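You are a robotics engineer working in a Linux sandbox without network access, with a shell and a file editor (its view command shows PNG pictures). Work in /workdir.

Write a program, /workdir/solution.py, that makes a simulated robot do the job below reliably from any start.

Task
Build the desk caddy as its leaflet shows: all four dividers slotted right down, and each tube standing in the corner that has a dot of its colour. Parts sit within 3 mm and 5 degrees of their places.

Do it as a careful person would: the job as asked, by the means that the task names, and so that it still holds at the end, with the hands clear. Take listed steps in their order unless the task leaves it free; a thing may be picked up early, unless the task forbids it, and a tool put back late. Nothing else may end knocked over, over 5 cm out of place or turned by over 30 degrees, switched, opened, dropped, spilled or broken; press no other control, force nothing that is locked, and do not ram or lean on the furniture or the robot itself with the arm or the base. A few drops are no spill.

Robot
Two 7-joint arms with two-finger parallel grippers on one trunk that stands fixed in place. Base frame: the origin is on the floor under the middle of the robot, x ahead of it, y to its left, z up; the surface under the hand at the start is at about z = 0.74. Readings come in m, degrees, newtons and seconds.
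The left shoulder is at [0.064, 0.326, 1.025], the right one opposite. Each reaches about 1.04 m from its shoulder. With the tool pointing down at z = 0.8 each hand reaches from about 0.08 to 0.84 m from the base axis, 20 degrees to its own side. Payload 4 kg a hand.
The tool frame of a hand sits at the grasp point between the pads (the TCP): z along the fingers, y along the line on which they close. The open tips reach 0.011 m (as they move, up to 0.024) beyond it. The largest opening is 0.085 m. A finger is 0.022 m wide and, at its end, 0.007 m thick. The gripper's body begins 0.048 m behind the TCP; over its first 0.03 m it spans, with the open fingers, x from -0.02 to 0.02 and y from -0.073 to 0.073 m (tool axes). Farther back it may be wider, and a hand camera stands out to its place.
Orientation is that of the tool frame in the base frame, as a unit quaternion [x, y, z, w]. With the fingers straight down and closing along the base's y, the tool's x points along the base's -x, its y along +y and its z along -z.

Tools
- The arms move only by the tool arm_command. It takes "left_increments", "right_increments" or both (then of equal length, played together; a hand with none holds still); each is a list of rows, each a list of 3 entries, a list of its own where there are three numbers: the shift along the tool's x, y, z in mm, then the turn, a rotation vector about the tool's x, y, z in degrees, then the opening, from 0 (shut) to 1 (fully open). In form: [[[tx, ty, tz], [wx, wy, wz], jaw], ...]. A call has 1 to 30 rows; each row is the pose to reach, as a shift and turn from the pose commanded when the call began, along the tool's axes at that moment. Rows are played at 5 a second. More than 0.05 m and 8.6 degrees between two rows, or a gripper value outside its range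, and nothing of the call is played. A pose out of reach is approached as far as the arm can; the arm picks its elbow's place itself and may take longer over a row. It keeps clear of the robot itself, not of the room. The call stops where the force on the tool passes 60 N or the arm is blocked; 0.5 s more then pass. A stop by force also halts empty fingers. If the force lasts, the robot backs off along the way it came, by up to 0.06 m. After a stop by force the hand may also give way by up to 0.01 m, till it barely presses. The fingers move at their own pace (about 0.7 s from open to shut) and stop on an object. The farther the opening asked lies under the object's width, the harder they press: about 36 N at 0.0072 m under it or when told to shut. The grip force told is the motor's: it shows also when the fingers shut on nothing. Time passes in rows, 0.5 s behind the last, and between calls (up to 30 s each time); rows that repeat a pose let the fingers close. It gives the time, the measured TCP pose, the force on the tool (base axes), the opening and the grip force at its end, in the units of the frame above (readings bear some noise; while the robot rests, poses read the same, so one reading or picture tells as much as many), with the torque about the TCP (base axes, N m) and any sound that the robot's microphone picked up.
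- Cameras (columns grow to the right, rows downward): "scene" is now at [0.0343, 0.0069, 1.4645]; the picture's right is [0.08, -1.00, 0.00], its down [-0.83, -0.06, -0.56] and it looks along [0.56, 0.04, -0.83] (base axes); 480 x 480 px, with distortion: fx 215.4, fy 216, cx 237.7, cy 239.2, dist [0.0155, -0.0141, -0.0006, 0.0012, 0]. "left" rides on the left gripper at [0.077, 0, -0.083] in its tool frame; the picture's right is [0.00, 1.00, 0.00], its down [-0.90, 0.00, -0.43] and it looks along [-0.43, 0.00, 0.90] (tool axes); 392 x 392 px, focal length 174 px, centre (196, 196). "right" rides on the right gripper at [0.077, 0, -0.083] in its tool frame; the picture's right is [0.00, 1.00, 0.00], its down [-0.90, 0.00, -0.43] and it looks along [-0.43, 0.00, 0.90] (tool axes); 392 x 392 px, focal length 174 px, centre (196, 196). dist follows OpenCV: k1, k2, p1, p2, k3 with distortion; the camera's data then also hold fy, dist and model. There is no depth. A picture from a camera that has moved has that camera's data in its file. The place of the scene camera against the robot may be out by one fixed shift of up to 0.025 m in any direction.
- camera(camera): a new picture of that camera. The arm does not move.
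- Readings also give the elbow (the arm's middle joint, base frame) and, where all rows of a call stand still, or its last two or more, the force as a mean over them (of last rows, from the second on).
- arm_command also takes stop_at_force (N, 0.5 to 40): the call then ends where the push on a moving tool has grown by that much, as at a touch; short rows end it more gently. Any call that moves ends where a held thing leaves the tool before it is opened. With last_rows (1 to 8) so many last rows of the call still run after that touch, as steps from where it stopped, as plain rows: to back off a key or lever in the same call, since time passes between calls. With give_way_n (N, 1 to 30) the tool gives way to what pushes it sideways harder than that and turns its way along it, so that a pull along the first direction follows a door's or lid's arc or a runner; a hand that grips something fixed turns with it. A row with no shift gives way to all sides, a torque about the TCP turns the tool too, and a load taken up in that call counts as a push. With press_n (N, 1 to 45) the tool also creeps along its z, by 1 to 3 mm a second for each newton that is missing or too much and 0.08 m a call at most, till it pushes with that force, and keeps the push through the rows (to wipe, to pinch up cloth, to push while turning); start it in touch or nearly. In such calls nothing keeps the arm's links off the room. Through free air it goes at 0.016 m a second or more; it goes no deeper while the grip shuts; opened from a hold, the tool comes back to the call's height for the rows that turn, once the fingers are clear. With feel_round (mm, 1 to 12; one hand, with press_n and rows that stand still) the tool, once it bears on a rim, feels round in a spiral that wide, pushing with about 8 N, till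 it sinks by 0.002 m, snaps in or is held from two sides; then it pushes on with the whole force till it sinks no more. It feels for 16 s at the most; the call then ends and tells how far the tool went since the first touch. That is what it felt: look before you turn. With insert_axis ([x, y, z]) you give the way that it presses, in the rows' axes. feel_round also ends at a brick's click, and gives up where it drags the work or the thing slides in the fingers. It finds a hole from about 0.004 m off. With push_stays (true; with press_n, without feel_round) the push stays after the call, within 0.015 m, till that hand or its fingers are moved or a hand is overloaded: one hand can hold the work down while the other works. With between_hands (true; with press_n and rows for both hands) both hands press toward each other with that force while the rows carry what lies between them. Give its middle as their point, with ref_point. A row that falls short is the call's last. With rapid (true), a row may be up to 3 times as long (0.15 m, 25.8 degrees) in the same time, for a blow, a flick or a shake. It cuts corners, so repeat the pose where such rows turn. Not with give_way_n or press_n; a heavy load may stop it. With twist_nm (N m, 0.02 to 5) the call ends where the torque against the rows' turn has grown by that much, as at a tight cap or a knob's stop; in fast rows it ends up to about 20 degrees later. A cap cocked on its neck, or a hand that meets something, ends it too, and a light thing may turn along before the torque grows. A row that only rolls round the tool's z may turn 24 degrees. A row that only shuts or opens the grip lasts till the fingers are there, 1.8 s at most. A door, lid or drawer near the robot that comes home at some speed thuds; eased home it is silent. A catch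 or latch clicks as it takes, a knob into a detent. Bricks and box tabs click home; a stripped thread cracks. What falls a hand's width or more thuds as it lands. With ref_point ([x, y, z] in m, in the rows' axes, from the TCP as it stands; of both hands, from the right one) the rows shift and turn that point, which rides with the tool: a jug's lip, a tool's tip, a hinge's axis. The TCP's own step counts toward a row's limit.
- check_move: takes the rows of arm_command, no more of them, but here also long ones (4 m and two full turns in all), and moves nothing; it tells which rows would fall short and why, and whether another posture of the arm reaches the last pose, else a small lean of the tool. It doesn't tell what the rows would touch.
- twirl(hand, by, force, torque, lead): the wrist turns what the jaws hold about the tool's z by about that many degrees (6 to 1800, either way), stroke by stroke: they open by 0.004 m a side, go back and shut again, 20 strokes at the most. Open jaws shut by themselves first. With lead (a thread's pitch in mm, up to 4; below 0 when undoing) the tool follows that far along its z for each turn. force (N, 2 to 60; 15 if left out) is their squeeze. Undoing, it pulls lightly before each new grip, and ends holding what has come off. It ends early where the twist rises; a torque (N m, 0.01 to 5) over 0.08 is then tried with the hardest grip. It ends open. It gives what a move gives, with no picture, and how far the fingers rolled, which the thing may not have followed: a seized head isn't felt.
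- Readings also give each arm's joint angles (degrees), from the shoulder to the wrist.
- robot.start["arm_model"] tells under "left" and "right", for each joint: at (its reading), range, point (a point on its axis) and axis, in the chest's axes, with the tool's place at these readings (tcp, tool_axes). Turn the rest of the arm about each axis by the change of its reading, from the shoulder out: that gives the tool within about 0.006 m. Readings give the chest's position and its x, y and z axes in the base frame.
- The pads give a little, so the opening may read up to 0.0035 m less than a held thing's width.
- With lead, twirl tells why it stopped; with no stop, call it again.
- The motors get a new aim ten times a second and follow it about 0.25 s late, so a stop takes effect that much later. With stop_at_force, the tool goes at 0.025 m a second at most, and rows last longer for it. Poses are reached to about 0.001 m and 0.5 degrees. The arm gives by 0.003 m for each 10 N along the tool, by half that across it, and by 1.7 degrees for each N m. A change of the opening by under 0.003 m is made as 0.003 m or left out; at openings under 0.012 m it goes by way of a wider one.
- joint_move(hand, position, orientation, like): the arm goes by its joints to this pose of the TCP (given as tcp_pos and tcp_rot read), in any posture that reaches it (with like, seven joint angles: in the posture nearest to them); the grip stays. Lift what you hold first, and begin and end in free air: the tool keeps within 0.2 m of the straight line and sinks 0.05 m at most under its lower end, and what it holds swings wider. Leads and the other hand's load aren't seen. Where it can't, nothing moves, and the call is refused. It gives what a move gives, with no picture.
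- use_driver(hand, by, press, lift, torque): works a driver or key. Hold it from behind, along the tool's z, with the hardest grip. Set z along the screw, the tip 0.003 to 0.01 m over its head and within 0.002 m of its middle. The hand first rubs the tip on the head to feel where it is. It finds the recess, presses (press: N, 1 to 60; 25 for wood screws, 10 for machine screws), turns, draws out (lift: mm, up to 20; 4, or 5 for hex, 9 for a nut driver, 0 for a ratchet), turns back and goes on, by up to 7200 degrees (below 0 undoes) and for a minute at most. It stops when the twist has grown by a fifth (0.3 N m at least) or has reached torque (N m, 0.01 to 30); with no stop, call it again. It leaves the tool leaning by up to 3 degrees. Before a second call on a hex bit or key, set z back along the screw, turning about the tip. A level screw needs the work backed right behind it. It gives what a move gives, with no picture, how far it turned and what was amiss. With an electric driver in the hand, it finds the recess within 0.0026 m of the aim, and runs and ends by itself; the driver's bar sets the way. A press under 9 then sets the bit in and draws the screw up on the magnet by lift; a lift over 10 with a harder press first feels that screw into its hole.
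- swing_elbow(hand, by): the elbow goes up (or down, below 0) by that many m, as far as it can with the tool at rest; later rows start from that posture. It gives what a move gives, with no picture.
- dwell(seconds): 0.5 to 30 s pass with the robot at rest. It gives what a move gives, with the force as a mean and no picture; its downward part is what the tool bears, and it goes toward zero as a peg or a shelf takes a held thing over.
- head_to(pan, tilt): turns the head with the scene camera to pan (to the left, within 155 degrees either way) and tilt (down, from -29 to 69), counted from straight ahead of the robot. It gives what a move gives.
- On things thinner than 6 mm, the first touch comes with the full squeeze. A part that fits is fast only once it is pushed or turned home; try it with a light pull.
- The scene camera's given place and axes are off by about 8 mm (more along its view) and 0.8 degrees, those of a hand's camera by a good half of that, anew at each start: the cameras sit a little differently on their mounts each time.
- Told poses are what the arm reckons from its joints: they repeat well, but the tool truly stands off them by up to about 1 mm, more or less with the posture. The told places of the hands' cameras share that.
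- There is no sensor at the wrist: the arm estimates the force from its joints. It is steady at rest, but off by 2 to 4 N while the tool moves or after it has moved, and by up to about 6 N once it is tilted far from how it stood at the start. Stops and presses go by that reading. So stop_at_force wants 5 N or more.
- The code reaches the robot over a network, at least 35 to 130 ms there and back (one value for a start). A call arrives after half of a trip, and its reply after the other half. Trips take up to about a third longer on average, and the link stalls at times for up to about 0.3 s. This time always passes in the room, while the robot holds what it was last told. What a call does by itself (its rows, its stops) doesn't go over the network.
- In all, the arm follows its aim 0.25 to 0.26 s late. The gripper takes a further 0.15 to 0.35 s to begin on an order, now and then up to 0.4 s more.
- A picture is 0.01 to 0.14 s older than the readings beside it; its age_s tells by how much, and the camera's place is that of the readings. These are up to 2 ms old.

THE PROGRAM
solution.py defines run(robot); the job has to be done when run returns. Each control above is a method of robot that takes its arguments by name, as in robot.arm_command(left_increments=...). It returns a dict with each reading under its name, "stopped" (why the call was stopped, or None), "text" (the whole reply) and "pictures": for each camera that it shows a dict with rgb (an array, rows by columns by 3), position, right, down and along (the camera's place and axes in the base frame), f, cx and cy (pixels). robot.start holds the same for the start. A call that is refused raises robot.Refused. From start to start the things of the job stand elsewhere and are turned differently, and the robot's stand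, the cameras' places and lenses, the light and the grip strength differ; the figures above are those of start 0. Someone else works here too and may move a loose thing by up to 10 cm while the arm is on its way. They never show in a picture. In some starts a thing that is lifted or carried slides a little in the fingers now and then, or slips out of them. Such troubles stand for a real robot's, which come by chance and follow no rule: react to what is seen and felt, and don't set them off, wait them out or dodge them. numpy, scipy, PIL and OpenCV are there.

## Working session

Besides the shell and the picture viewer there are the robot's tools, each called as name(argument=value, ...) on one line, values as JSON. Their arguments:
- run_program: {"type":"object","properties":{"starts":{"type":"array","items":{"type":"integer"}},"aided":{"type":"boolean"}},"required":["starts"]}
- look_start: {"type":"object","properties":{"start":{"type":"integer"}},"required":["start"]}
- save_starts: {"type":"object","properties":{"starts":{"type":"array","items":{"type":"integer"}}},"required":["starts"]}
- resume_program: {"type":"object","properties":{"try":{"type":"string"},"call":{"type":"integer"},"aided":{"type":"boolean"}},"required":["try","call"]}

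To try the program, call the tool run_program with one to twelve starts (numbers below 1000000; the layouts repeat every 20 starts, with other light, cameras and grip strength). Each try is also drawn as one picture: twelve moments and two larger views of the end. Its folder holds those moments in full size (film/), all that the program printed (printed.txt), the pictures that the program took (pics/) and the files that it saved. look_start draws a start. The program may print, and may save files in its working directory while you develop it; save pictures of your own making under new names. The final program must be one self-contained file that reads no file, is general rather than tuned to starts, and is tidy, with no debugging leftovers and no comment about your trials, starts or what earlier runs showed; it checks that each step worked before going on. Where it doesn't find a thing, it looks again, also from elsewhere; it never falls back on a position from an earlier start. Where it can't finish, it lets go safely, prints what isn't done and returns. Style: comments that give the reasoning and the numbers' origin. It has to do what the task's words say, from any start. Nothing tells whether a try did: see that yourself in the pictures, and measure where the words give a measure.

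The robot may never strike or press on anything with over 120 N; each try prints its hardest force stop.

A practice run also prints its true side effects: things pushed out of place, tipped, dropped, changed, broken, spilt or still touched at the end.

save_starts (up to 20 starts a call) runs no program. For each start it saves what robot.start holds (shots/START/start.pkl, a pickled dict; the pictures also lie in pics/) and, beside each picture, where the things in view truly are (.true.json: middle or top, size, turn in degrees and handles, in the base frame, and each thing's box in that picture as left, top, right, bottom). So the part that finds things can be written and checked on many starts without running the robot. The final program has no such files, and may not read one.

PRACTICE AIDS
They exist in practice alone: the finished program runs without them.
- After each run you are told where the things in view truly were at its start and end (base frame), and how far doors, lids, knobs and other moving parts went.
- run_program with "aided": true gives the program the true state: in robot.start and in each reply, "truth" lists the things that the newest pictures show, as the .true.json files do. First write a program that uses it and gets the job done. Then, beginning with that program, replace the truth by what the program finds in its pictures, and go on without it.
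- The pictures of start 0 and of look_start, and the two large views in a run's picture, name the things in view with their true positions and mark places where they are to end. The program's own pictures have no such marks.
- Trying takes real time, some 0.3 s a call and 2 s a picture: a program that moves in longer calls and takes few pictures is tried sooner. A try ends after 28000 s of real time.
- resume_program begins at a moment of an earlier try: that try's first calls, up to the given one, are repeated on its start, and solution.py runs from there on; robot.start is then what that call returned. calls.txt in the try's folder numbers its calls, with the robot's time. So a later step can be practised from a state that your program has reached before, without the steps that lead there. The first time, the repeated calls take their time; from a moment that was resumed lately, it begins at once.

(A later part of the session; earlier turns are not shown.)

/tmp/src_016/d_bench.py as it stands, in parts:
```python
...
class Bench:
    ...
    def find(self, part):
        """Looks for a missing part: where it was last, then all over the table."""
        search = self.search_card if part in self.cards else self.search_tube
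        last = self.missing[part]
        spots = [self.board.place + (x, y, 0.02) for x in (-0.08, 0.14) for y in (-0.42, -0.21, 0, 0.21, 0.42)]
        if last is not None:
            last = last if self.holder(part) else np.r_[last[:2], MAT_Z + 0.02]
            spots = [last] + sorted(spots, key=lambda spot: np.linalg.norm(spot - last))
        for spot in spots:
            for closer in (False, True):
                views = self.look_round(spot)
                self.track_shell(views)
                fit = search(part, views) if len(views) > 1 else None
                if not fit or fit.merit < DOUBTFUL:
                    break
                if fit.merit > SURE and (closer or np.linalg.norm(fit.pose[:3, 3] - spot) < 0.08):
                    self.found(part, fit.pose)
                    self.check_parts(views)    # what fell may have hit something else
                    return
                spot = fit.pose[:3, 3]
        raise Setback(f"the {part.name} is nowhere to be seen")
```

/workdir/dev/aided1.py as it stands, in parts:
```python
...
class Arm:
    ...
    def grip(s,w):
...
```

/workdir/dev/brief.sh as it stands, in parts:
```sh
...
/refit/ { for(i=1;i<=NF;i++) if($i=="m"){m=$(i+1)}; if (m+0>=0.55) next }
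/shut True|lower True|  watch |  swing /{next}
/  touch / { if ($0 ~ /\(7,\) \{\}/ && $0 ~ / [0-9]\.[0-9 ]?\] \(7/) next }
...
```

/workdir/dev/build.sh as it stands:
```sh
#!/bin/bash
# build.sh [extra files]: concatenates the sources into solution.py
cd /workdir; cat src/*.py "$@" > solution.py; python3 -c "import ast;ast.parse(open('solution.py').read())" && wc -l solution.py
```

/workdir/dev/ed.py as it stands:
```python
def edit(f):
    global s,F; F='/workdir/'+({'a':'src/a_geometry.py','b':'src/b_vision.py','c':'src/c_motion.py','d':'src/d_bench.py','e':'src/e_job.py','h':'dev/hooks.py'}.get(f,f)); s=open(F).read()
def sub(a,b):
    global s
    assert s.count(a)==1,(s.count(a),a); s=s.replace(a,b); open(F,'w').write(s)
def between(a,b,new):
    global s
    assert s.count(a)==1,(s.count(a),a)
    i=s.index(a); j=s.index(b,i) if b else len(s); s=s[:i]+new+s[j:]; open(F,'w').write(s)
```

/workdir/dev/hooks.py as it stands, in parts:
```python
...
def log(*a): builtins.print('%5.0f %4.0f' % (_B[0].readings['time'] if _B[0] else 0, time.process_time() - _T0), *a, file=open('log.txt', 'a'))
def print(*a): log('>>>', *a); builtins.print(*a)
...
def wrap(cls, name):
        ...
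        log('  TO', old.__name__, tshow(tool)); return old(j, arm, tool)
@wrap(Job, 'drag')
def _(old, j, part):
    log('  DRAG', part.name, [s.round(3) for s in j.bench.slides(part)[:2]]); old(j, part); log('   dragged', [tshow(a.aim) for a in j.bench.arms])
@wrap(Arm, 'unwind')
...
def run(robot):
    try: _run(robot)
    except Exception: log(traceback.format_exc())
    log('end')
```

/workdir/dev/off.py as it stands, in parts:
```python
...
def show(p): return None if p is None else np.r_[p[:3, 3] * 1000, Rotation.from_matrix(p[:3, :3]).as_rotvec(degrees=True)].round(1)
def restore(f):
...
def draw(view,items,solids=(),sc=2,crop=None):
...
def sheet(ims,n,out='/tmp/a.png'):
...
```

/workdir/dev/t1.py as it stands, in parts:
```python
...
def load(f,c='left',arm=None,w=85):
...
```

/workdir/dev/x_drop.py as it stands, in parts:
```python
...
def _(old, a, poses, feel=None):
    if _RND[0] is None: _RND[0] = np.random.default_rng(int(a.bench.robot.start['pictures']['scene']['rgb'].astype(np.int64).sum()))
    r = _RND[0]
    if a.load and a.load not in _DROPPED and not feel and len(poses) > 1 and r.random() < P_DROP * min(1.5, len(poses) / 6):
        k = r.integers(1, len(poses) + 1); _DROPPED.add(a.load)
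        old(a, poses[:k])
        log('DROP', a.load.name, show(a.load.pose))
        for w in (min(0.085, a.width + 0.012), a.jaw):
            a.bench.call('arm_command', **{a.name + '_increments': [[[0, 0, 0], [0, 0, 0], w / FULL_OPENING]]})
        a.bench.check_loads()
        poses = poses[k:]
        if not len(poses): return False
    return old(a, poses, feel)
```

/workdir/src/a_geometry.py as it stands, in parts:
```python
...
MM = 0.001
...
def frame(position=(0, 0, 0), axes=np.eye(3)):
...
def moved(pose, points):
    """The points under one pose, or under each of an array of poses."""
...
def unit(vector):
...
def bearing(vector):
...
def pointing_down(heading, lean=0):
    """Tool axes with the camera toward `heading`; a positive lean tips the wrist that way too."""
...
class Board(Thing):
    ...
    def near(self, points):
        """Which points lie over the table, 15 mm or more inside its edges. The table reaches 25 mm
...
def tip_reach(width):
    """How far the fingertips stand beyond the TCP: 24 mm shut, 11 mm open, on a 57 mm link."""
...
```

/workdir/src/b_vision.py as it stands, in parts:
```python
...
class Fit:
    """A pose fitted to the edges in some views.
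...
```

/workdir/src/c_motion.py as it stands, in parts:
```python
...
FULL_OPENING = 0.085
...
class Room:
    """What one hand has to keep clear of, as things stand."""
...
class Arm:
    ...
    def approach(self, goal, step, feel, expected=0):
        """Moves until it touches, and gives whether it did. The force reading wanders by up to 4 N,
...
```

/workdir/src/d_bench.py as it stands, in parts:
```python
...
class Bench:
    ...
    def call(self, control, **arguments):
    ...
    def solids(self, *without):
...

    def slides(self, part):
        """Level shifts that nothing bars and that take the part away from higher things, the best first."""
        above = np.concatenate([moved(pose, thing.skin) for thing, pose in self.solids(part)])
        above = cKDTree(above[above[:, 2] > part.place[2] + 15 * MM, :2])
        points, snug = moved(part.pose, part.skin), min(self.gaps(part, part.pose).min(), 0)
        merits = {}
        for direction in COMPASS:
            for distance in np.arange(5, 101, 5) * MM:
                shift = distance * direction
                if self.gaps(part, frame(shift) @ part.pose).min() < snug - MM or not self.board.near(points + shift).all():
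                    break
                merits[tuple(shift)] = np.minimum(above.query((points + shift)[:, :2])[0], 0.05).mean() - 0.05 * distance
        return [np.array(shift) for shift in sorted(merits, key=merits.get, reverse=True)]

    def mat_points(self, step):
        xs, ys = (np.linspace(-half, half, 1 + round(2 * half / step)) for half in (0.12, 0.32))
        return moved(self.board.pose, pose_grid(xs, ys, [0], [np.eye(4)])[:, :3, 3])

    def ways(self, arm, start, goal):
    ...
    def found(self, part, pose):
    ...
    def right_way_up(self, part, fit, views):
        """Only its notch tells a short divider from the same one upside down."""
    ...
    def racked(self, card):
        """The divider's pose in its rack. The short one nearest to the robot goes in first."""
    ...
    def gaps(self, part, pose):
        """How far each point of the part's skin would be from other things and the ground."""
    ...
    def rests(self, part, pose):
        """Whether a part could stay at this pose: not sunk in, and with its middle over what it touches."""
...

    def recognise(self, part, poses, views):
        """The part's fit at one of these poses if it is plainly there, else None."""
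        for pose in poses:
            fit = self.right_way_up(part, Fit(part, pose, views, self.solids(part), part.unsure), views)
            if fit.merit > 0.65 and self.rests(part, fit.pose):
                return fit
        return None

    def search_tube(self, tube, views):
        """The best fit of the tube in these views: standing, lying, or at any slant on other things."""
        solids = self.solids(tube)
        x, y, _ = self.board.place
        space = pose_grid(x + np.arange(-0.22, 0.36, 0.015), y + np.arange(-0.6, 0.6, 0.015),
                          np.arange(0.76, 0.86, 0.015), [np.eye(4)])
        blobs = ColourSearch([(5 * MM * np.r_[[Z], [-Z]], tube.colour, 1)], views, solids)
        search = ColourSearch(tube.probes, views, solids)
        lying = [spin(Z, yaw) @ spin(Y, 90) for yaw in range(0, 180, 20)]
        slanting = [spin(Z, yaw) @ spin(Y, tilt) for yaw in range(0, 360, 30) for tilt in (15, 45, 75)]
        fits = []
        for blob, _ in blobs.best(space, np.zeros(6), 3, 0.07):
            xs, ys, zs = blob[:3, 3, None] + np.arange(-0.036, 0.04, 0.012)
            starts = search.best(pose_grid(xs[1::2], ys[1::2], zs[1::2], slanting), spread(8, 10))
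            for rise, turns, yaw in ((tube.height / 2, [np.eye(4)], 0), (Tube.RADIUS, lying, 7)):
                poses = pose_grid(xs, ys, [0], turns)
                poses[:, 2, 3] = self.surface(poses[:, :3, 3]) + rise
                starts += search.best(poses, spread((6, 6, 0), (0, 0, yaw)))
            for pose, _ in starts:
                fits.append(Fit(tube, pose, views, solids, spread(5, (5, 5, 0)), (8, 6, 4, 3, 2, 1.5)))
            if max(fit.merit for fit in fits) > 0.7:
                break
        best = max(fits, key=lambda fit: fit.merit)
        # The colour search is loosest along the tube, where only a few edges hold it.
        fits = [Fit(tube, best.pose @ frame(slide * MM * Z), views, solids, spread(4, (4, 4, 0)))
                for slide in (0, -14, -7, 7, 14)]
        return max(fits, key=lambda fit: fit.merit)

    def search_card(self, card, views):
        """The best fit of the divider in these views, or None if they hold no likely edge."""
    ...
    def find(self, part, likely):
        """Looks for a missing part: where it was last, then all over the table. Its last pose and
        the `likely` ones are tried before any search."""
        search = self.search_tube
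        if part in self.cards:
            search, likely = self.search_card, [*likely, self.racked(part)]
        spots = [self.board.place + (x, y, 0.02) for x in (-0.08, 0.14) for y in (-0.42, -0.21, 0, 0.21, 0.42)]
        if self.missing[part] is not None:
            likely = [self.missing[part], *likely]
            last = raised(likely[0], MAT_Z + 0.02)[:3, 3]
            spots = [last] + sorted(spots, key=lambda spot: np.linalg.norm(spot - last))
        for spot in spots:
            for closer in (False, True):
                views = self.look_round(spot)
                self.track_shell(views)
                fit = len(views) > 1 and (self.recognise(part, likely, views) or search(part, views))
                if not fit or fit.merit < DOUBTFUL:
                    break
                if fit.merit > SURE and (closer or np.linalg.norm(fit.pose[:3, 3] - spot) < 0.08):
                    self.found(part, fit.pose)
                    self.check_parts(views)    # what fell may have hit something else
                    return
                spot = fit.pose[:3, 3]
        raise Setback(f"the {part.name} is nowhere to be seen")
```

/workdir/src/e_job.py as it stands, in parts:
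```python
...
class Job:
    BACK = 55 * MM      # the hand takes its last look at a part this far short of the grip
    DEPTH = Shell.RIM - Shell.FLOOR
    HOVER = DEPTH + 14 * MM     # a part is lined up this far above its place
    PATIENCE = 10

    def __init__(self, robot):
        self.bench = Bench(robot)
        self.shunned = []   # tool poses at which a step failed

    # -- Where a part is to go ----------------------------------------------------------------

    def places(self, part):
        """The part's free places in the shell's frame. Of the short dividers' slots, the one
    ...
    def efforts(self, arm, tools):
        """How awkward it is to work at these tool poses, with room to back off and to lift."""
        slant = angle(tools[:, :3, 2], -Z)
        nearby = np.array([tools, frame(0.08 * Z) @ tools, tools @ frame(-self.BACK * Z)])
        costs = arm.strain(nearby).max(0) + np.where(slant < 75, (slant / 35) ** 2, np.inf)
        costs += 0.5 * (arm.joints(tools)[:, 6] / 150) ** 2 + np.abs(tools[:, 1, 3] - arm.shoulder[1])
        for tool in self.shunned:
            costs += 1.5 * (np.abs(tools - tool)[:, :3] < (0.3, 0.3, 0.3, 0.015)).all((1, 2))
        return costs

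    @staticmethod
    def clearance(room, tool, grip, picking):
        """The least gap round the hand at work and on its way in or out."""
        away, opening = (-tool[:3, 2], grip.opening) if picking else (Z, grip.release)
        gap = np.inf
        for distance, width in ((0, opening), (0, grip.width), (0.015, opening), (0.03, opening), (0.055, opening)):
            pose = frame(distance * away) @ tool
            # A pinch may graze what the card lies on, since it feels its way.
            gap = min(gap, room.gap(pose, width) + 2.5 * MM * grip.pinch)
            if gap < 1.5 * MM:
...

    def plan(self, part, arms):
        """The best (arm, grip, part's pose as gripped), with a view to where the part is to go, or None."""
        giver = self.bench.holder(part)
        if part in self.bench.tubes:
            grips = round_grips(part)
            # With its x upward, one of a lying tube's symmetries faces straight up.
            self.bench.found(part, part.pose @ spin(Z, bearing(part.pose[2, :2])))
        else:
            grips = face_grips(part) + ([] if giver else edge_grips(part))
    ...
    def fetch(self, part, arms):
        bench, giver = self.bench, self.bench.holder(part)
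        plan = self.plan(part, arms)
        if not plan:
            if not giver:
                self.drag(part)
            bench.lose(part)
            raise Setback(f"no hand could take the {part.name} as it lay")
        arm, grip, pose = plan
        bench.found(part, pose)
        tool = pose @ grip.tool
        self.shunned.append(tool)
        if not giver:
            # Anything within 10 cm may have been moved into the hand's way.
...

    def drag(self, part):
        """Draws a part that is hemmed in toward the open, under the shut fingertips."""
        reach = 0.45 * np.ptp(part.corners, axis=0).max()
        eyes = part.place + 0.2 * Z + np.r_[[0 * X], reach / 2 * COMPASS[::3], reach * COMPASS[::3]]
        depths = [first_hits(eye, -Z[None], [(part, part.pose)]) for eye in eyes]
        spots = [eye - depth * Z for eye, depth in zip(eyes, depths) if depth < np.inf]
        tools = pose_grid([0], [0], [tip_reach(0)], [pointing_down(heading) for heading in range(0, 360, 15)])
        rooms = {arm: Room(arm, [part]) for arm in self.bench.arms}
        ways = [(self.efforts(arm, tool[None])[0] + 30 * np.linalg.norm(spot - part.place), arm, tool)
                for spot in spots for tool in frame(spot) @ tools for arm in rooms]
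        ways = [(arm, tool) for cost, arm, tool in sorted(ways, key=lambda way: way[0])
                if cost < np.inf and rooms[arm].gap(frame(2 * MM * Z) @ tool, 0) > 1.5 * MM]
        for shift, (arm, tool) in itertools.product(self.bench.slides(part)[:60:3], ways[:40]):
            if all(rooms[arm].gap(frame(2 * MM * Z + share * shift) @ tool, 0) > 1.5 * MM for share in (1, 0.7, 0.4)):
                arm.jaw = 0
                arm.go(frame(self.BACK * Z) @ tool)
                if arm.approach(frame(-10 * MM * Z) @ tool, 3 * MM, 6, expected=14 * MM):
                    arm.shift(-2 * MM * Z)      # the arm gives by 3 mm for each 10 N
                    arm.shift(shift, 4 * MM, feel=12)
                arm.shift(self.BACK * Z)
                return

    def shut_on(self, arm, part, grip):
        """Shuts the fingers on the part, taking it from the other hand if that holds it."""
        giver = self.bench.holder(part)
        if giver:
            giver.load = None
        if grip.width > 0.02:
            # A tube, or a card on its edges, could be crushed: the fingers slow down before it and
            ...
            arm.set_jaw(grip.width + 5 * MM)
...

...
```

```bash
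cd /workdir; sed -i 's#^/shut True|lower True|  watch |  swing /{next}#/shut True|lower True|  watch |  swing |\\] F\\[/{next}#' dev/brief.sh; N=60 W=175 dev/brief.sh runs/022_start{13,17,19} | grep -v "slipped from"
```

```text
== runs/022_start13
  130   11 DROP short divider 1 [440.7 127.5 829.2  -0.5   0.6 -67.6]
  159   15     search d04 short divider 1 4 ('m 0.97 n 407', array([415.7, 118.7, 752.6, -55.6, -88.6,  87.7]), 'err [-0.3  0.7  1.6] rel [ 0.4 -0.   1.6] yaw -64.0 tilt 90 (f
  167   17 PLAN short divider 1 left pinch cost 1.2 [429.9  89.  773.8] h-64 tilt(0,-1)
  185   17   TO hand_over [487.5  80.9 915.6] h-25 tilt(-41,19)
  186   17 DROP short divider 1 [416.8 121.9 817.5 -56.4 -89.1  87.9]
  216   21     search d08 short divider 1 4 ('m 0.97 n 408', array([414.8, 119.3, 752.6,  80.5, -50.7, -49.2]), 'err [-0.2  0.3  1.6] rel [ 0.5 -0.5  1.6] yaw -64.0 tilt 90 (f
  224   23 PLAN short divider 1 left pinch cost 1.2 [428.8  89.5 773.8] h-64 tilt(0,-1)
  244   23   TO hand_over [484.7  97.7 912.9] h0 tilt(-45,0)
  324   25 DROP short divider 2 [515.6 130.3 829.1   0.   -0.1 -64.2]
  356   29     search d18 short divider 2 4 ('m 0.96 n 408', array([495. , 118.6, 759.7,  87.9, -46.2, -53.8]), 'err [0.  0.6 1.7] rel [0.7 0.9 1.7] yaw -63.0 tilt 94 (fit -62
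  365   30 PLAN short divider 2 left pinch cost 0.6 [480.  144.4 785. ] h-63 tilt(9,-0)
  384   31   TO hand_over [427.2 110.8 912.6] h-25 tilt(-41,19)
  387   31 DROP short divider 2 [482.9 106.5 894.9  75.2 -36.9 -42.1]
  418   34     search d22 short divider 2 4 ('m 0.95 n 408', array([480.9, 111.6, 758. , -39.1, -97.6,  91.1]), 'err [-0.1  0.6  1. ] rel [0.6 0.9 1. ] yaw -51.0 tilt 90 (fit 
  426   35 PLAN short divider 2 left pinch cost 0.6 [462.3 134.9 783.3] h-51 tilt(6,5)
  440   36     touch left [ 0.  -0.1  3.5] (6,) {} [-0.7, 0.4, -0.1]
  443   36     shut False 0.0372 0.1 [-1.0, -0.6, -1.9]
  446   36 >>> Setback: the left hand didn't get hold of the short divider 2
  477   39     search d26 short divider 2 4 ('m 0.97 n 408', array([424.3,  71.5, 751.9,  85.7, -40.5, -38.6]), 'err [-0.7  0.5  0.9] rel [-0.   0.8  0.9] yaw -50.0 tilt 90 (f
  485   41 PLAN short divider 2 left pinch cost 0.6 [402.6  96.5 772.7] h-50 tilt(1,-2)
  504   41   TO hand_over [366.6 -91.7 916.7] h-25 tilt(-41,19)
  648   45 DROP long divider [588.2 119.9 865.3   0.1  -0.1 -90.1]
  653   45 DROP long divider [551.7  34.3 865.1   0.1  -0.3 -90. ]
  665   46    shell moved d40 [551.3 -55.3 749.    0.    0.    0. ] [ 524.3 -173.7  749.     0.     0.    -1.4] err [ 0.3 50.3  0. ] rel [0. 0. 0.] yaw -91.0 tilt 0 (fit -1.4 
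  665   46     refit line_up d41 long divider m 0.45 n 449 [ -1.3   0.6 -14.1  -0.8   1.2   1.5] err [ -2.3 -10.3  22.7] rel [ -2.7 -60.7  22.7] yaw -91.0 tilt 17 (fit -88.5 1
  665   46 >>> Setback: the long divider has shifted in the left hand
  671   46   TO set_down [427.4  21.  828.6] h-45 tilt(-25,25)
  674   46    unwind left [ 18.  41.  -9.  82. -24.  70.  37.]
  736   48    shell moved d42 [ 524.3 -173.7  749.     0.     0.    -1.4] [ 523.5 -223.5  749.     0.     0.    -1.2] err [-0.5  0.5  0. ] rel [0. 0. 0.] yaw -91.0 tilt 0 (fit
  736   48    shell lost d43
  736   48 >>> Setback: the shell wasn't where it had been
  765   53     search d44 long divider 4 ('m 0.96 n 1069', array([475.1, -42.9, 772.8,  58.6, -94.2, -59.6]), 'err [-0.9  1.1  1.8] rel [-0.4  0.5  1.8] yaw -105.0 tilt 103 (f
  765   53    check lost d45 purple tube err [22.3 20.7  0. ] rel [22.8 20.2  0. ] yaw 126.0 tilt 0 (fit 26.6 0.2)
  798   55     search d46 purple tube 4 ('m 0.79 n 241', array([ 451.9, -216.7,  789.4,    0.1,   -0.2,    0. ]), 'err [-0.1  0.3  0.4] rel [ 0.4 -0.3  0.4] yaw 126.0 tilt 0 (
  805   57 PLAN long divider right pinch cost 0.0 [ 488.5 -111.7  815.6] h77 tilt(-18,-10)
  825   58   TO hand_over [420.  -76.3 883.4] h25 tilt(41,19)
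  877   59 Traceback (most recent call last):
  File "solution.py", line 2196, in run
    try: _run(robot)
         ~~~~^^^^^^^
  File "solution.py", line 2053, in run
    job.build()
    ~~~~~~~~~^^
  File "solution.py", line 2032, in build
    setbacks += 1 - self.attempt(self.advance, part) + 0.1
                    ~~~~~~~~~~~~^^^^^^^^^^^^^^^^^^^^
  File "solution.py", line 2138, in _attempt
    ok = _att(step, *a); r = _B[0].readings
  File "solution.py", line 2018, in attempt
    step(*arguments)
    ~~~~^^^^^^^^^^^^
  File "solution.py", line 2085, in <lambda>
    setattr(cls, name, lambda *a, **k: f(old, *a, **k))
                                       ~^^^^^^^^^^^^^^
  File "solution.py", line 2224, in _
== runs/022_start17
  139   11 DROP short divider 1 [488.1  93.  829.4   0.    0.3 -28.4]
  170   16     search d04 short divider 1 4 ('m 0.96 n 408', array([488.6,  92.4, 769.2,  -0.1,   0.4, 151.6]), 'err [0.6 0.4 0.2] rel [-0.6  0.5  0.2] yaw -28.0 tilt 0 (fit 1
  251   18 DROP short divider 2 [563.9 248.5 829.4   0.4  -0.2 -70.6]
  282   23     search d12 short divider 2 4 ('m 0.89 n 407', array([587.6, 253. , 763.5,  63.1,  72. ,  85.9]), 'err [0.6 0.  0.5] rel [-0.6  0.1  0.5] yaw -77.0 tilt 85 (fit 
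  292   24 PLAN short divider 2 left pinch cost 0.2 [595.7 219.7 775.4] h104 tilt(5,1)
  314   25   TO hand_over [416.1 144.7 909.5] h-25 tilt(-35,17)
  315   25 DROP short divider 2 [587.  254.1 880.7  63.1  71.2  85.7]
  344   27     search d16 short divider 2 4 ('m 0.92 n 404', array([588.4, 247.5, 763.2,  64.7,  71.1,  95.6]), 'err [ 1.4 -0.5  1.2] rel [ 0.2 -0.4  1.2] yaw -71.0 tilt 82 (f
  352   29 PLAN short divider 2 left pinch cost 0.8 [599.1 217.  772.9] h109 tilt(0,-0)
  362   29     refit fetch d19 short divider 2 m 0.11 n 102 [ 0.9 -0.5  1.   0.  -0.3  0.1] err [-22.9 -55.3  -6. ] rel [-24.  -55.2  -6. ] yaw -90.0 tilt 0 (fit 109.1 82.1)
  362   29 >>> Setback: the short divider 2 isn't where it was
  391   33     search d20 short divider 2 4 ('m 0.97 n 404', array([531.3, 187.5, 751.9,  72.3,  58.7,  62.2]), 'err [ 1.3 -0.5  0.9] rel [ 0.1 -0.4  0.9] yaw -101.0 tilt 90 (
  423   38     search d21 short divider 2 4 ('m 0.97 n 405', array([530.9, 187.7, 751.6, -61.8,  75.3, -79.2]), 'err [ 0.9 -0.3  0.6] rel [-0.3 -0.2  0.6] yaw -101.0 tilt 90 (
  431   41 PLAN short divider 2 left pinch cost 1.3 [537.5 220.  771.4] h79 tilt(-0,0)
  452   42   TO hand_over [476.7 -84.3 917.2] h0 tilt(-43,0)
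  500   43     touch right [-0.8  1.2 44.8] (7,) {} [-0.5, 0.4, 0.1]
  540   44 DROP short divider 3 [607.6 190.9 829.    0.5  -0.7 -41.7]
  572   48     search d32 short divider 3 4 ('m 0.98 n 408', array([621.5, 204.5, 757.6,  30.4,  80.4, 117.6]), 'err [ 0.5 -0.5  0.6] rel [-0.6 -0.4  0.6] yaw -42.0 tilt 71 (f
  580   50 PLAN short divider 3 left pinch cost 2.6 [606.5 217.8 771.4] h-42 tilt(0,-0)
  592   50     touch left [-0.4  0.3  5.9] (9,) {} [-0.5, 1.3, 1.5]
  595   50     touch left [ 0.1  3.3 16.2] (6,) {} [-2.8, -0.3, 2.1]
  596   50     touch left [-0.5  5.  15.7] (6,) {} [-2.4, 1.5, 2.3]
  599   50 >>> Setback: the left hand didn't get hold of the short divider 3
  634   54 PLAN short divider 3 left pinch cost 2.5 [639.8 188.2 774.4] h138 tilt(-17,-19)
  651   54     touch left [-1.  -0.2  4.3] (6,) {} [-2.7, 0.4, 0.8]
  655   54 >>> Setback: the left hand was held up: stopped in row 1 (left hand): the held thing left the tool; the commanded pose is now the measured one
  663   57 PLAN short divider 3 left pinch cost 3.7 [633.8 193.6 773. ] h-42 tilt(-8,-10)
  679   57     touch left [-0.2  0.   4.2] (6,) {} [-1.2, 0.1, 1.9]
  685   57   TO hand_over [424.7 -96.9 915.2] h-157 tilt(-28,1)
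  686   58 DROP short divider 3 [620.3 205.  845.5  32.2  81.2 115.5]
  718   62     search d41 short divider 3 4 ('m 0.97 n 408', array([621.7, 202.9, 757.5, -65.4,  25.3, -37.5]), 'err [ 0.7 -0.1  0.5] rel [-0.5  0.   0.5] yaw -43.0 tilt 71 (f
  727   64 PLAN short divider 3 left pinch cost 2.6 [606.9 216.4 771.3] h137 tilt(0,-0)
  744   65     touch left [ 0.2 -0.5  6. ] (9,) {} [-1.2, -0.6, 2.2]
  747   65     touch left [ 0.3 -4.5 14.5] (6,) {} [-2.1, 1.0, -0.2]
  748   65     touch left [ 1.4 -5.6 16.5] (6,) {} [-1.8, -0.5, 2.7]
  751   65 >>> Setback: the left hand didn't get hold of the short divider 3
  790   70 PLAN short divider 3 left pinch cost 2.1 [606.4 216.5 770.7] h-42 tilt(-1,-0)
  805   70     touch left [ 0.2 -0.6  6.5] (9,) {} [-2.3, 0.8, 1.9]
  808   70     touch left [-0.5  5.5 14.6] (6,) {} [-2.7, 1.3, 2.7]
  810   70     touch left [-0.5  5.8 14.5] (6,) {} [-1.6, 0.4, 2.1]
  814   70 >>> Setback: the left hand didn't get hold of the short divider 3
  850   74 PLAN short divider 3 left pinch cost 3.0 [612.3 210.9 774.3] h-42 tilt(17,18)
  856   75    no route left [631.4 193.3 975.5] h-45 tilt(-0,0) [629.3 195.4 824.2] h-42 tilt(17,18) d50
  856   75 >>> Setback: the left hand finds no clear way
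  860   78 PLAN short divider 3 left pinch cost 4.2 [600.3 221.6 774.2] h138 tilt(-17,-19)
  880   79     touch left [1.2 0.9 9.1] (6,) {} [-0.5, -1.9, 1.9]
  881   79     touch left [1.3 0.1 9.1] (6,) {} [-0.8, -0.1, 1.5]
  885   79     shut False 0.0356 0.6 [0.9, 0.2, 0.3]
  887   79 >>> Setback: the left hand didn't get hold of the short divider 3
  925   85    no plan d54 [619.9 201.5 751.8 -76.5  27.3 -33.2]
  925   85   DRAG short divider 3 [array([-0.02,  0.02,  0.  ]), array([-0.02,  0.02,  0.  ])]
  943   87     touch left [-0.1  0.1  8.9] (6,) {} [-1.5, 0.9, 0.7]
  947   87    dragged ['[601.  224.2 830.1] h-15 tilt(-0,0)', '[ 469.6 -415.7 1020.3] h-0 tilt(-0,-0)']
  947   87 >>> Setback: no hand could take the short divider 3 as it lay
  952   87 >>> Not in place: short divider 3, long divider, yellow tube, blue tube, purple tube, green tube
== runs/022_start19
  134   11 DROP short divider 1 [439.4 295.8 829.3   0.1   0.6  73.5]
  162   14     search d04 short divider 1 4 ('m 0.89 n 400', array([461.4, 287.3, 761.7, -54.3,  91.8, -71.7]), 'err [-0.6 -0.7  0.7] rel [ 0.4 -1.   0.7] yaw -110.0 tilt 96 (
  169   16 PLAN short divider 1 left pinch cost 1.1 [453.3 256.5 779. ] h72 tilt(0,7)
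  190   17   TO hand_over [370.2  38.6 914.3] h-30 tilt(-35,31)
  192   17 DROP short divider 1 [460.4 286.9 900.4 -54.6  91.7 -71.9]
  220   22     search d08 short divider 1 4 ('m 0.91 n 398', array([459.6, 286.7, 761.7, -55. ,  92.8, -72.1]), 'err [-1.4 -0.3  1.7] rel [-0.5 -0.6  1.7] yaw -110.0 tilt 97 (
  229   23 PLAN short divider 1 left pinch cost 1.1 [451.5 256.1 779.3] h71 tilt(0,8)
  248   24   TO hand_over [381.5 -72.5 914.2] h-5 tilt(-45,13)
  331   26 >>> Setback: the left hand was held up: stopped in row 2 (left hand): the held thing left the tool; the commanded pose is now the measured one
  331   26    unwind left [ 11.  33.  20. 105. -16.  45. -73.]
  368   28    no plan d19 [498.9 354.4 779.9 124.5 125.    4.5]
  368   28   DRAG short divider 2 [array([0.  , 0.01, 0.  ]), array([-0.  , -0.01,  0.  ])]
  381   28    dragged ['[498.9 354.7 869.2] h0 tilt(0,0)', '[ 469.7 -365.8 1020. ] h0 tilt(-0,-0)']
  381   28 >>> Setback: no hand could take the short divider 2 as it lay
  413   31    no plan d21 [498.7 354.7 779.8 124.2 124.7   5. ]
  413   31   DRAG short divider 2 [array([-0.  , -0.01,  0.  ]), array([-0.  , -0.01,  0.  ])]
  425   31    dragged ['[499.  354.9 867.6] h0 tilt(0,-0)', '[ 469.7 -365.8 1020. ] h0 tilt(-0,-0)']
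  425   31 >>> Setback: no hand could take the short divider 2 as it lay
  458   34    no plan d23 [498.8 354.4 779.7 124.2 124.6   5.2]
  458   34   DRAG short divider 2 [array([0.  , 0.01, 0.  ]), array([-0.  , -0.01,  0.  ])]
  469   35     touch left [-0.8  0.4  2.3] (6,) {} [-0.7, 0.8, 2.6]
  472   35    dragged ['[499.3 359.4 867.3] h-0 tilt(0,-0)', '[ 469.7 -365.8 1020. ] h0 tilt(-0,-0)']
  472   35 >>> Setback: no hand could take the short divider 2 as it lay
  506   37    no plan d25 [498.7 355.4 779.9 124.2 124.6   5.1]
  506   37   DRAG short divider 2 [array([0.  , 0.01, 0.  ]), array([0.  , 0.01, 0.  ])]
  517   38    dragged ['[498.8 355.7 867.2] h-0 tilt(-0,-0)', '[ 469.7 -365.8 1020. ] h0 tilt(-0,-0)']
  517   38 >>> Setback: no hand could take the short divider 2 as it lay
  551   40    no plan d27 [498.8 355.8 779.8 124.1 124.7   4.7]
  551   40   DRAG short divider 2 [array([0., 0., 0.]), array([0.  , 0.01, 0.  ])]
  564   41    dragged ['[498.9 355.6 867.5] h0 tilt(-0,-0)', '[ 469.7 -365.8 1020. ] h0 tilt(-0,-0)']
  564   41 >>> Setback: no hand could take the short divider 2 as it lay
  597   44    no plan d29 [499.2 355.6 779.  124.2 123.7   3.7]
  597   44   DRAG short divider 2 [array([0.  , 0.01, 0.  ]), array([-0.  ,  0.01,  0.  ])]
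  611   44    dragged ['[499.3 355.6 867. ] h0 tilt(0,-0)', '[ 469.7 -365.8 1020. ] h0 tilt(-0,-0)']
  611   44 >>> Setback: no hand could take the short divider 2 as it lay
  662   47 DROP short divider 2 [517.9 261.1 829.9   0.    0.2  58.2]
  669   47 >>> Not in place: short divider 2, short divider 3, long divider, yellow tube, blue tube, purple tube, green tube
  669   47 end
```

```bash
cd /workdir && cat > /tmp/e10.py <<'EOF'
exec(open('/workdir/dev/ed.py').read())
edit('d')
between('''    def recognise(self, part, poses, views):''','''    def search_tube''','''    def locate(self, part, likely, views):
        """The part's best fit in these views, or None. The `likely` poses count only where the part
        is plainly there, as an empty rack or slot has edges much like a divider's."""
        fits = [self.right_way_up(part, Fit(part, pose, views, self.solids(part), part.unsure), views)
                for pose in likely]
        fits = [fit for fit in fits if fit.merit > 0.7 and self.rests(part, fit.pose)]
        fits.append((self.search_card if part in self.cards else self.search_tube)(part, views))
        return max(filter(None, fits), key=lambda fit: fit.merit, default=None)

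''')
sub('''        search = self.search_tube
        if part in self.cards:
            search, likely = self.search_card, [*likely, self.racked(part)]
''','''        if part in self.cards:
            likely = [*likely, self.racked(part)]
''')
sub("(self.recognise(part, likely, views) or search(part, views))","self.locate(part, likely, views)")
sub('''        """Looks for a missing part: where it was last, then all over the table. Its last pose and
        the `likely` ones are tried before any search."""''','''        """Looks for a missing part: where it was last, then all over the table."""''')
EOF
python3 /tmp/e10.py; ls runs/022_start17/*.pkl | sed 's/.*\///' | tr '\n' ' '; grep -n "refit fetch" runs/022_start17/log.txt | tail -6 | cut -c1-200
cat > /tmp/t.py <<'EOF'
exec(open('/workdir/dev/off.py').read())
b,V,d=restore('runs/022_start17/d32_search.pkl'); card=b.named[d['part']]
f=b.search_card(card,V); print(moved(f.pose,card.corners)*1000, f.pose.round(2))
ims=[draw(v,[(card,f.pose)],b.solids(),3,(f.pose[:3,3],380)) for v in V]
for n in ('d35_fetch','d44_fetch'):
    b,V,d=restore('runs/022_start17/%s.pkl'%n); card=b.named[d['part']]
    ims.append(draw(V[0],[(card,card.pose)],b.solids(),2,(card.place,380)))
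sheet(ims,3)
EOF
python3 /tmp/t.py
```

```text
d01_survey.pkl d02_check.pkl d03_fetch.pkl d04_search.pkl d05_check.pkl d06_check.pkl d07_fetch.pkl d08_line_up.pkl d09_inspect.pkl d10_check.pkl d11_fetch.pkl d12_search.pkl d13_check.pkl d14_check.pkl d15_fetch.pkl d16_search.pkl d17_check.pkl d18_check.pkl d19_fetch.pkl d20_search.pkl d21_search.pkl d22_check.pkl d23_check.pkl d24_fetch.pkl d25_hand_over.pkl d26_fetch.pkl d27_line_up.pkl d28_line_up.pkl d29_inspect.pkl d30_check.pkl d31_fetch.pkl d32_search.pkl d33_check.pkl d34_check.pkl d35_fetch.pkl d36_check.pkl d37_check.pkl d38_fetch.pkl d39_check.pkl d40_fetch.pkl d41_search.pkl d42_check.pkl d43_check.pkl d44_fetch.pkl d45_check.pkl d46_check.pkl d47_fetch.pkl d48_check.pkl d49_check.pkl d50_route.pkl d51_check.pkl d52_fetch.pkl d53_check.pkl d54_plan.pkl 88:  589   50     refit fetch d35 short divider 3 m 0.92 n 102 [ 0.4 -0.8  0.5  1.3  0.  -0.2] err [0.8 0.3 0.1] rel [-0.4  0.5  0.1] yaw -42.0 tilt 71 (fit 138.2 70.0)
96:  646   54     refit fetch d38 short divider 3 m 0.92 n 102 [-0.4 -0.6  0.   1.5  0.   0.2] err [ 0.5 -0.4 -0.3] rel [-0.6 -0.3 -0.3] yaw -41.0 tilt 71 (fit 138.5 69.5)
101:  675   57     refit fetch d40 short divider 3 m 0.92 n 102 [ 0.1  0.  -0.2  0.5 -1.8 -0.3] err [ 1.3  0.6 -0.3] rel [ 0.1  0.7 -0.3] yaw -43.0 tilt 71 (fit 136.7 70.1)
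113:  741   65     refit fetch d44 short divider 3 m 0.93 n 102 [ 1.2  1.6 -0.2 -1.8 -0.5  0.2] err [ 1.8 -0.6 -1. ] rel [ 0.7 -0.5 -1. ] yaw -43.0 tilt 71 (fit -42.2 70.4)
121:  802   70     refit fetch d47 short divider 3 m 0.92 n 102 [-0.4  1.   0.6 -1.8  0.   0. ] err [ 0.6  0.8 -0.3] rel [-0.6  0.9 -0.3] yaw -42.0 tilt 71 (fit -42.2 70.2)
132:  876   79     refit fetch d52 short divider 3 m 0.91 n 102 [-0.2  0.   0.6 -1.6 -0.5  0.1] err [0.4 0.5 0.3] rel [-0.7  0.6  0.3] yaw -42.0 tilt 72 (fit -41.4 70.5)
[[643.55 160.05 748.83]
 [668.94 188.57 763.77]
 [642.77 159.19 751.81]
 [668.15 187.71 766.75]
 [574.94 221.34 748.44]
 [600.33 249.86 763.38]
 [574.15 220.47 751.42]
 [599.54 248.99 766.36]] [[-0.75 -0.25  0.62  0.62]
 [ 0.67 -0.27  0.7   0.2 ]
 [-0.    0.93  0.36  0.76]
 [ 0.    0.    0.    1.  ]]
```

View /tmp/a.png

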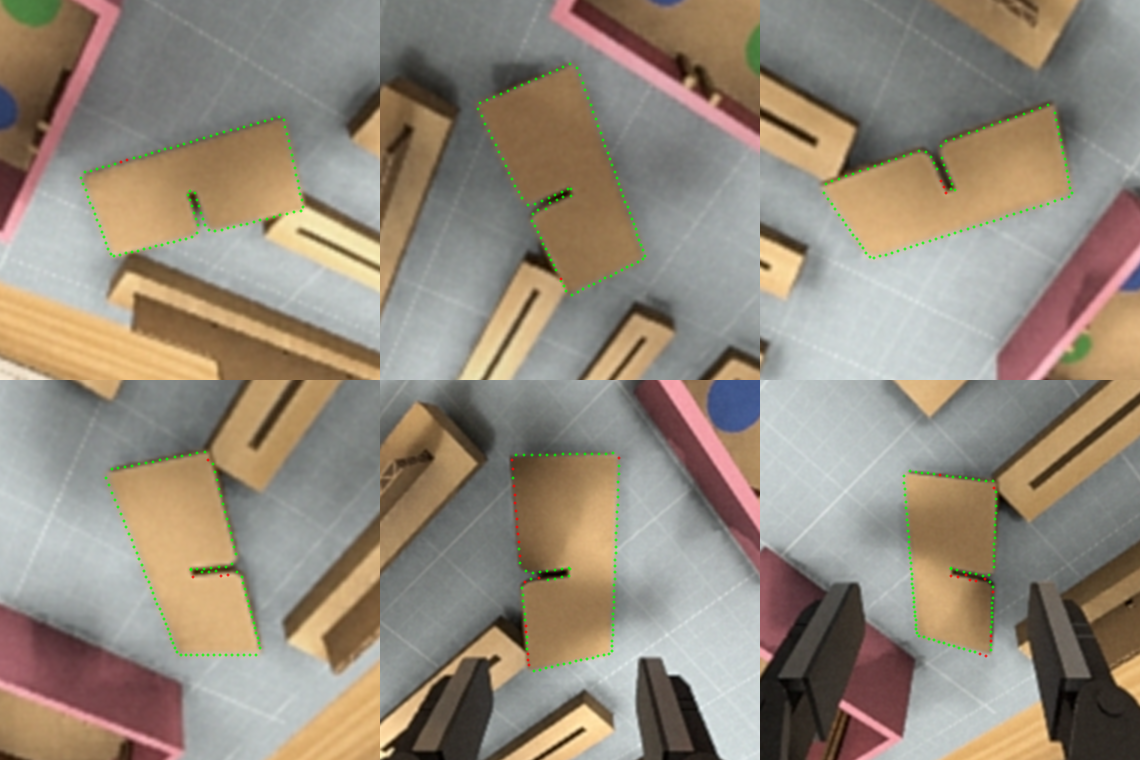

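```bash
cd /workdir && cat > /tmp/e11.py <<'EOF'
exec(open('/workdir/dev/ed.py').read())
edit('d')
between('''    def slides(self, part):''','''    def mat_points''','''    def slides(self, part):
        """Level shifts along the part's sides that nothing bars, those first that leave it most room."""
        points, snug = moved(part.pose, part.skin), min(self.gaps(part, part.pose).min(), 0)
        around = np.concatenate([moved(pose, thing.skin) for thing, pose in self.solids(part)])
        around = cKDTree(around[around[:, 2] > points[:, 2].min() + 5 * MM, :2])
        axes = [axis * (1, 1, 0) for axis in part.pose[:3, :3].T if abs(axis[2]) < 0.8]
        merits = {}
        for axis, sign in itertools.product(axes, (-1, 1)):
            for distance in np.arange(5, 121, 5) * MM:
                shift = sign * distance * unit(axis)
                barred = self.gaps(part, frame(shift) @ part.pose).min() < snug - MM
                if barred or not self.board.near(points + shift).all():
                    break
                room = np.minimum(around.query((points + shift)[:, :2])[0], 0.05).mean()
                merits[tuple(shift)] = room - 0.03 * distance
        return np.array(sorted(merits, key=merits.get, reverse=True))

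''')
edit('e')
between('''    def drag(self, part):''','''    def shut_on''','''    def shove(self, part):
        """Pushes a part that is hemmed in toward the open, with the shut fingertips."""
        offsets = part.skin @ part.pose[:3, :3].T
        rooms = {arm: Room(arm, [part]) for arm in self.bench.arms}
        for shift in self.bench.slides(part):
            # The tips, 22 mm wide, come down just behind the part, as low as it lies there.
            ahead = unit(shift)
            lane = offsets[np.abs(offsets @ np.cross(Z, ahead)) < 11 * MM]
            behind = (lane @ ahead).min()
            low = lane[lane @ ahead < behind + 4 * MM, 2].min()
            start = frame(part.place + (behind - 15 * MM) * ahead + (low + tip_reach(0)) * Z)
            tools = np.array([start @ pointing_down(bearing(ahead) + turn) for turn in range(0, 360, 90)])
            ways = [(cost, arm, tool) for arm in rooms for cost, tool in zip(self.efforts(arm, tools), tools)]
            for cost, arm, tool in sorted(ways, key=lambda way: way[0]):
                track = (frame(self.GRAZE * Z + share * shift) @ tool for share in np.linspace(0, 1, 9))
                if cost < np.inf and all(rooms[arm].gap(pose, 0) > self.TIGHT for pose in track):
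                    arm.jaw = 0
                    arm.go(frame(self.BACK * Z) @ tool)
                    arm.approach(frame(-2 * MM * Z) @ tool, 3 * MM, 6, expected=6 * MM)
                    arm.shift(0.7 * MM * Z)
                    arm.shift(shift + 6 * MM * ahead, 4 * MM, feel=10)
                    arm.shift(self.BACK * Z)
                    return

''')
sub("self.drag(part)","self.shove(part)")
between('''    @staticmethod
    def clearance(''','''    def plan(''','''    def clearance(self, room, tool, grip, picking):
        """The least gap round the hand at work and on its way in or out."""
        away, opening = (-tool[:3, 2], grip.opening) if picking else (Z, grip.release)
        if grip.pinch:
            # A pinch may graze what the card lies on, so the gap that counts is the one higher up.
            if min(room.gap(frame(self.GRAZE * Z) @ tool, width) for width in (opening, grip.width)) < self.TIGHT:
                return 0
            tool = frame(7 * MM * Z) @ tool
        gap = np.inf
        for distance, width in ((0, opening), (0, grip.width), (0.015, opening), (0.03, opening), (0.055, opening)):
            gap = min(gap, room.gap(frame(distance * away) @ tool, width))
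            if gap < self.TIGHT:
                break
        return gap

    def easiest(self, room, tools, efforts, grip, picking):
        """The cost and the number of the best of these tool poses that has room."""
        best = np.inf, None
        for k in np.argsort(efforts):
            if efforts[k] >= best[0]:
                break
            gap = self.clearance(room, tools[k], grip, picking)
            cost = efforts[k] + max(0, 1 - gap / (8 * MM)) ** 2 * 4
            if gap > self.TIGHT and cost < best[0]:
                best = cost, k
        return best

''')
sub('''    PATIENCE = 10
''','''    TIGHT = 1.5 * MM    # the least gap at work: what a fit and the arm's reckoning may be off by
    GRAZE = 2.5 * MM    # fingertips that feel their way may be planned this much nearer to the ground
    PATIENCE = 10
''')
edit('h')
sub("@wrap(Job, 'drag')","@wrap(Job, 'shove')"); sub("'  DRAG'","'  SHOVE'"); sub("'   dragged'","'   shoved'")
sub("except Exception: log(traceback.format_exc())","except KeyError as e: log(repr(e) if 'done' in repr(e) else traceback.format_exc())\n    except Exception: log(traceback.format_exc())")
edit('dev/x_drop.py')
sub("""        for w in (min(0.085, a.width + 0.012), a.jaw):
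""","""        if a.load.name.startswith('long') or 'tube' in a.load.name: # tall parts would be caught again
            a.bench.call('arm_command', **{a.name + '_increments': [[[0, 0, 0], [0, 0, 0], min(1, (a.width + 0.014) / FULL_OPENING)]]})
            a.bench.call('arm_command', **{a.name + '_increments': [[[0, 0, -45], [0, 0, 0], min(1, (a.width + 0.014) / FULL_OPENING)]]})
            a.aim = a.pose
        for w in (min(0.085, a.width + 0.012), a.jaw):
""")
EOF
python3 /tmp/e11.py; cat > /tmp/t.py <<'EOF'
exec(open('/workdir/dev/off.py').read())
for f in ('runs/022_start17/d54_plan.pkl','runs/022_start17/d34_check.pkl','runs/020_start8/d17_plan.pkl'):
    b,V,d=restore(f); card=b.named[d.get('part','short divider 3')]
    if card.pose is None: b.found(card,b.missing[card])
    t=time.time(); print((b.slides(card)[:3]*1000).round().tolist(), time.time()-t)
    j=Job.__new__(Job); j.bench=b; j.shunned=[]
    r=j.plan(card,b.arms); print('plan',r and (r[0].name,r[1].cost,show(r[2]@r[1].tool)), time.time()-t)
    def go(a,goal): print(a.name,show(goal)); raise KeyError
    Arm.go=go
    try: j.shove(card)
    except KeyError: pass
    print(time.time()-t)
EOF
python3 /tmp/t.py; awk '$2>885 && $2<895' runs/022_start17/calls.txt
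```

```text
[[92.0, -77.0, 0.0], [88.0, -73.0, 0.0], [85.0, -70.0, 0.0]] 0.09354066848754883
plan None 5.8701887130737305
left [ 573.   240.5  827.5   76.5 -162.9   -0. ]
6.001116037368774
[[89.0, -80.0, 0.0], [86.0, -77.0, 0.0], [82.0, -73.0, 0.0]] 0.06726288795471191
plan ('left', np.float64(3.0399999999999996), array([630.4, 196.5, 774.9,  55.7, 145.6, -12. ])) 2.872426986694336
left [ 576.   245.2  831.8   73.5 -164.3   -0. ]
2.9787986278533936
[[-40.0, -4.0, 0.0], [-35.0, -4.0, 0.0], [-45.0, -5.0, 0.0]] 0.11183357238769531
plan None 5.549456834793091
left [533.  228.1 840.1 179.8   9.1   0. ]
5.935429573059082
543 885.8 s arm_command
544 887.2 s arm_command
545 888.9 s arm_command
546 892.0 s arm_command
547 894.8 s arm_command
```

```bash
cd /workdir && cat > dev/x_stop.py <<'EOF'

# ---- development only: stop after the short dividers
@wrap(Job, 'advance')
def _(old, j, part):
    if part not in j.bench.cards[:3] and not j.bench.missing: raise KeyError('short cards done')
    return old(j, part)
EOF
dev/build.sh dev/hooks.py dev/x_stop.py
```

```text
2213 solution.py
```

resume_program(try="022_start17", call=547, aided=true)

```text
start 17: the program ran to its end; ended at 1275 s after 232 calls; force stops 0; side effects: none; picture: runs/023_start17/film.png
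truly, at the start (base frame, m): short divider middle [0.612, 0.304, 0.769], turned -90.0 degrees; short divider middle [0.552, 0.304, 0.769], turned -90.0 degrees; short divider middle [0.492, 0.304, 0.769], turned -90.0 degrees; long handle divider middle [0.685, 0.304, 0.805], turned -90.0 degrees; blue paper tube middle [0.673, -0.164, 0.804], turned 105.0 degrees; yellow paper tube middle [0.726, -0.248, 0.804], turned -133.0 degrees; green paper tube middle [0.555, -0.332, 0.789], turned -71.0 degrees; purple paper tube middle [0.515, -0.191, 0.789], turned -134.0 degrees; desk caddy project board middle [0.562, 0.044, 0.752], turned -90.0 degrees; caddy shell middle [0.602, 0.044, 0.772], turned -90.0 degrees; desk caddy leaflet middle [0.89, 0.068, 0.873], turned -100.0 degrees
truly, at the end (base frame, m): short divider middle [0.603, 0.092, 0.773], turned -1.0 degrees; short divider middle [0.602, 0.044, 0.773], turned 179.0 degrees; short divider middle [0.601, -0.005, 0.773], turned -1.0 degrees; long handle divider middle [0.687, 0.304, 0.805], turned -90.0 degrees; blue paper tube middle [0.673, -0.164, 0.804], turned 104.0 degrees; yellow paper tube middle [0.726, -0.248, 0.804], turned -133.0 degrees; green paper tube middle [0.555, -0.332, 0.789], turned -72.0 degrees; purple paper tube middle [0.515, -0.191, 0.789], turned -134.0 degrees; caddy shell middle [0.602, 0.044, 0.772], turned -91.0 degrees; desk caddy project board middle [0.562, 0.044, 0.752], turned -90.0 degrees; desk caddy leaflet middle [0.89, 0.068, 0.873], turned -100.0 degrees; cardboard base middle [0.728, 0.543, 0.745], turned 78.0 degrees
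```

resume_program(try="020_start8", call=170, aided=true)

```text
start 8: the program ran to its end; ended at 684 s after 250 calls; force stops 0; side effects: none; picture: runs/024_start8/film.png
truly, at the start (base frame, m): short divider middle [0.562, 0.304, 0.769], turned -90.0 degrees; short divider middle [0.502, 0.304, 0.769], turned -90.0 degrees; short divider middle [0.442, 0.304, 0.769], turned -90.0 degrees; long handle divider middle [0.635, 0.304, 0.805], turned -90.0 degrees; blue paper tube middle [0.622, -0.146, 0.804], turned -90.0 degrees; yellow paper tube middle [0.668, -0.272, 0.804], turned 17.0 degrees; green paper tube middle [0.499, -0.294, 0.789], turned -153.0 degrees; purple paper tube middle [0.478, -0.147, 0.789], turned 16.0 degrees; caddy shell middle [0.552, 0.044, 0.772], turned -90.0 degrees; desk caddy project board middle [0.512, 0.044, 0.752], turned -90.0 degrees; desk caddy leaflet middle [0.817, -0.007, 0.873], turned -85.0 degrees
truly, at the end (base frame, m): short divider middle [0.552, 0.092, 0.773], turned 0.0 degrees; short divider middle [0.552, 0.044, 0.773], turned 179.0 degrees; short divider middle [0.552, -0.004, 0.773], turned 179.0 degrees; long handle divider middle [0.637, 0.304, 0.805], turned -90.0 degrees; blue paper tube middle [0.622, -0.146, 0.804], turned -90.0 degrees; yellow paper tube middle [0.668, -0.272, 0.804], turned 17.0 degrees; green paper tube middle [0.499, -0.294, 0.789], turned -153.0 degrees; purple paper tube middle [0.478, -0.147, 0.789], turned 16.0 degrees; caddy shell middle [0.552, 0.044, 0.772], turned -90.0 degrees; desk caddy project board middle [0.512, 0.044, 0.752], turned -90.0 degrees; desk caddy leaflet middle [0.817, -0.007, 0.873], turned -85.0 degrees
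Setback: no hand could take the short divider 2 as it lay
```

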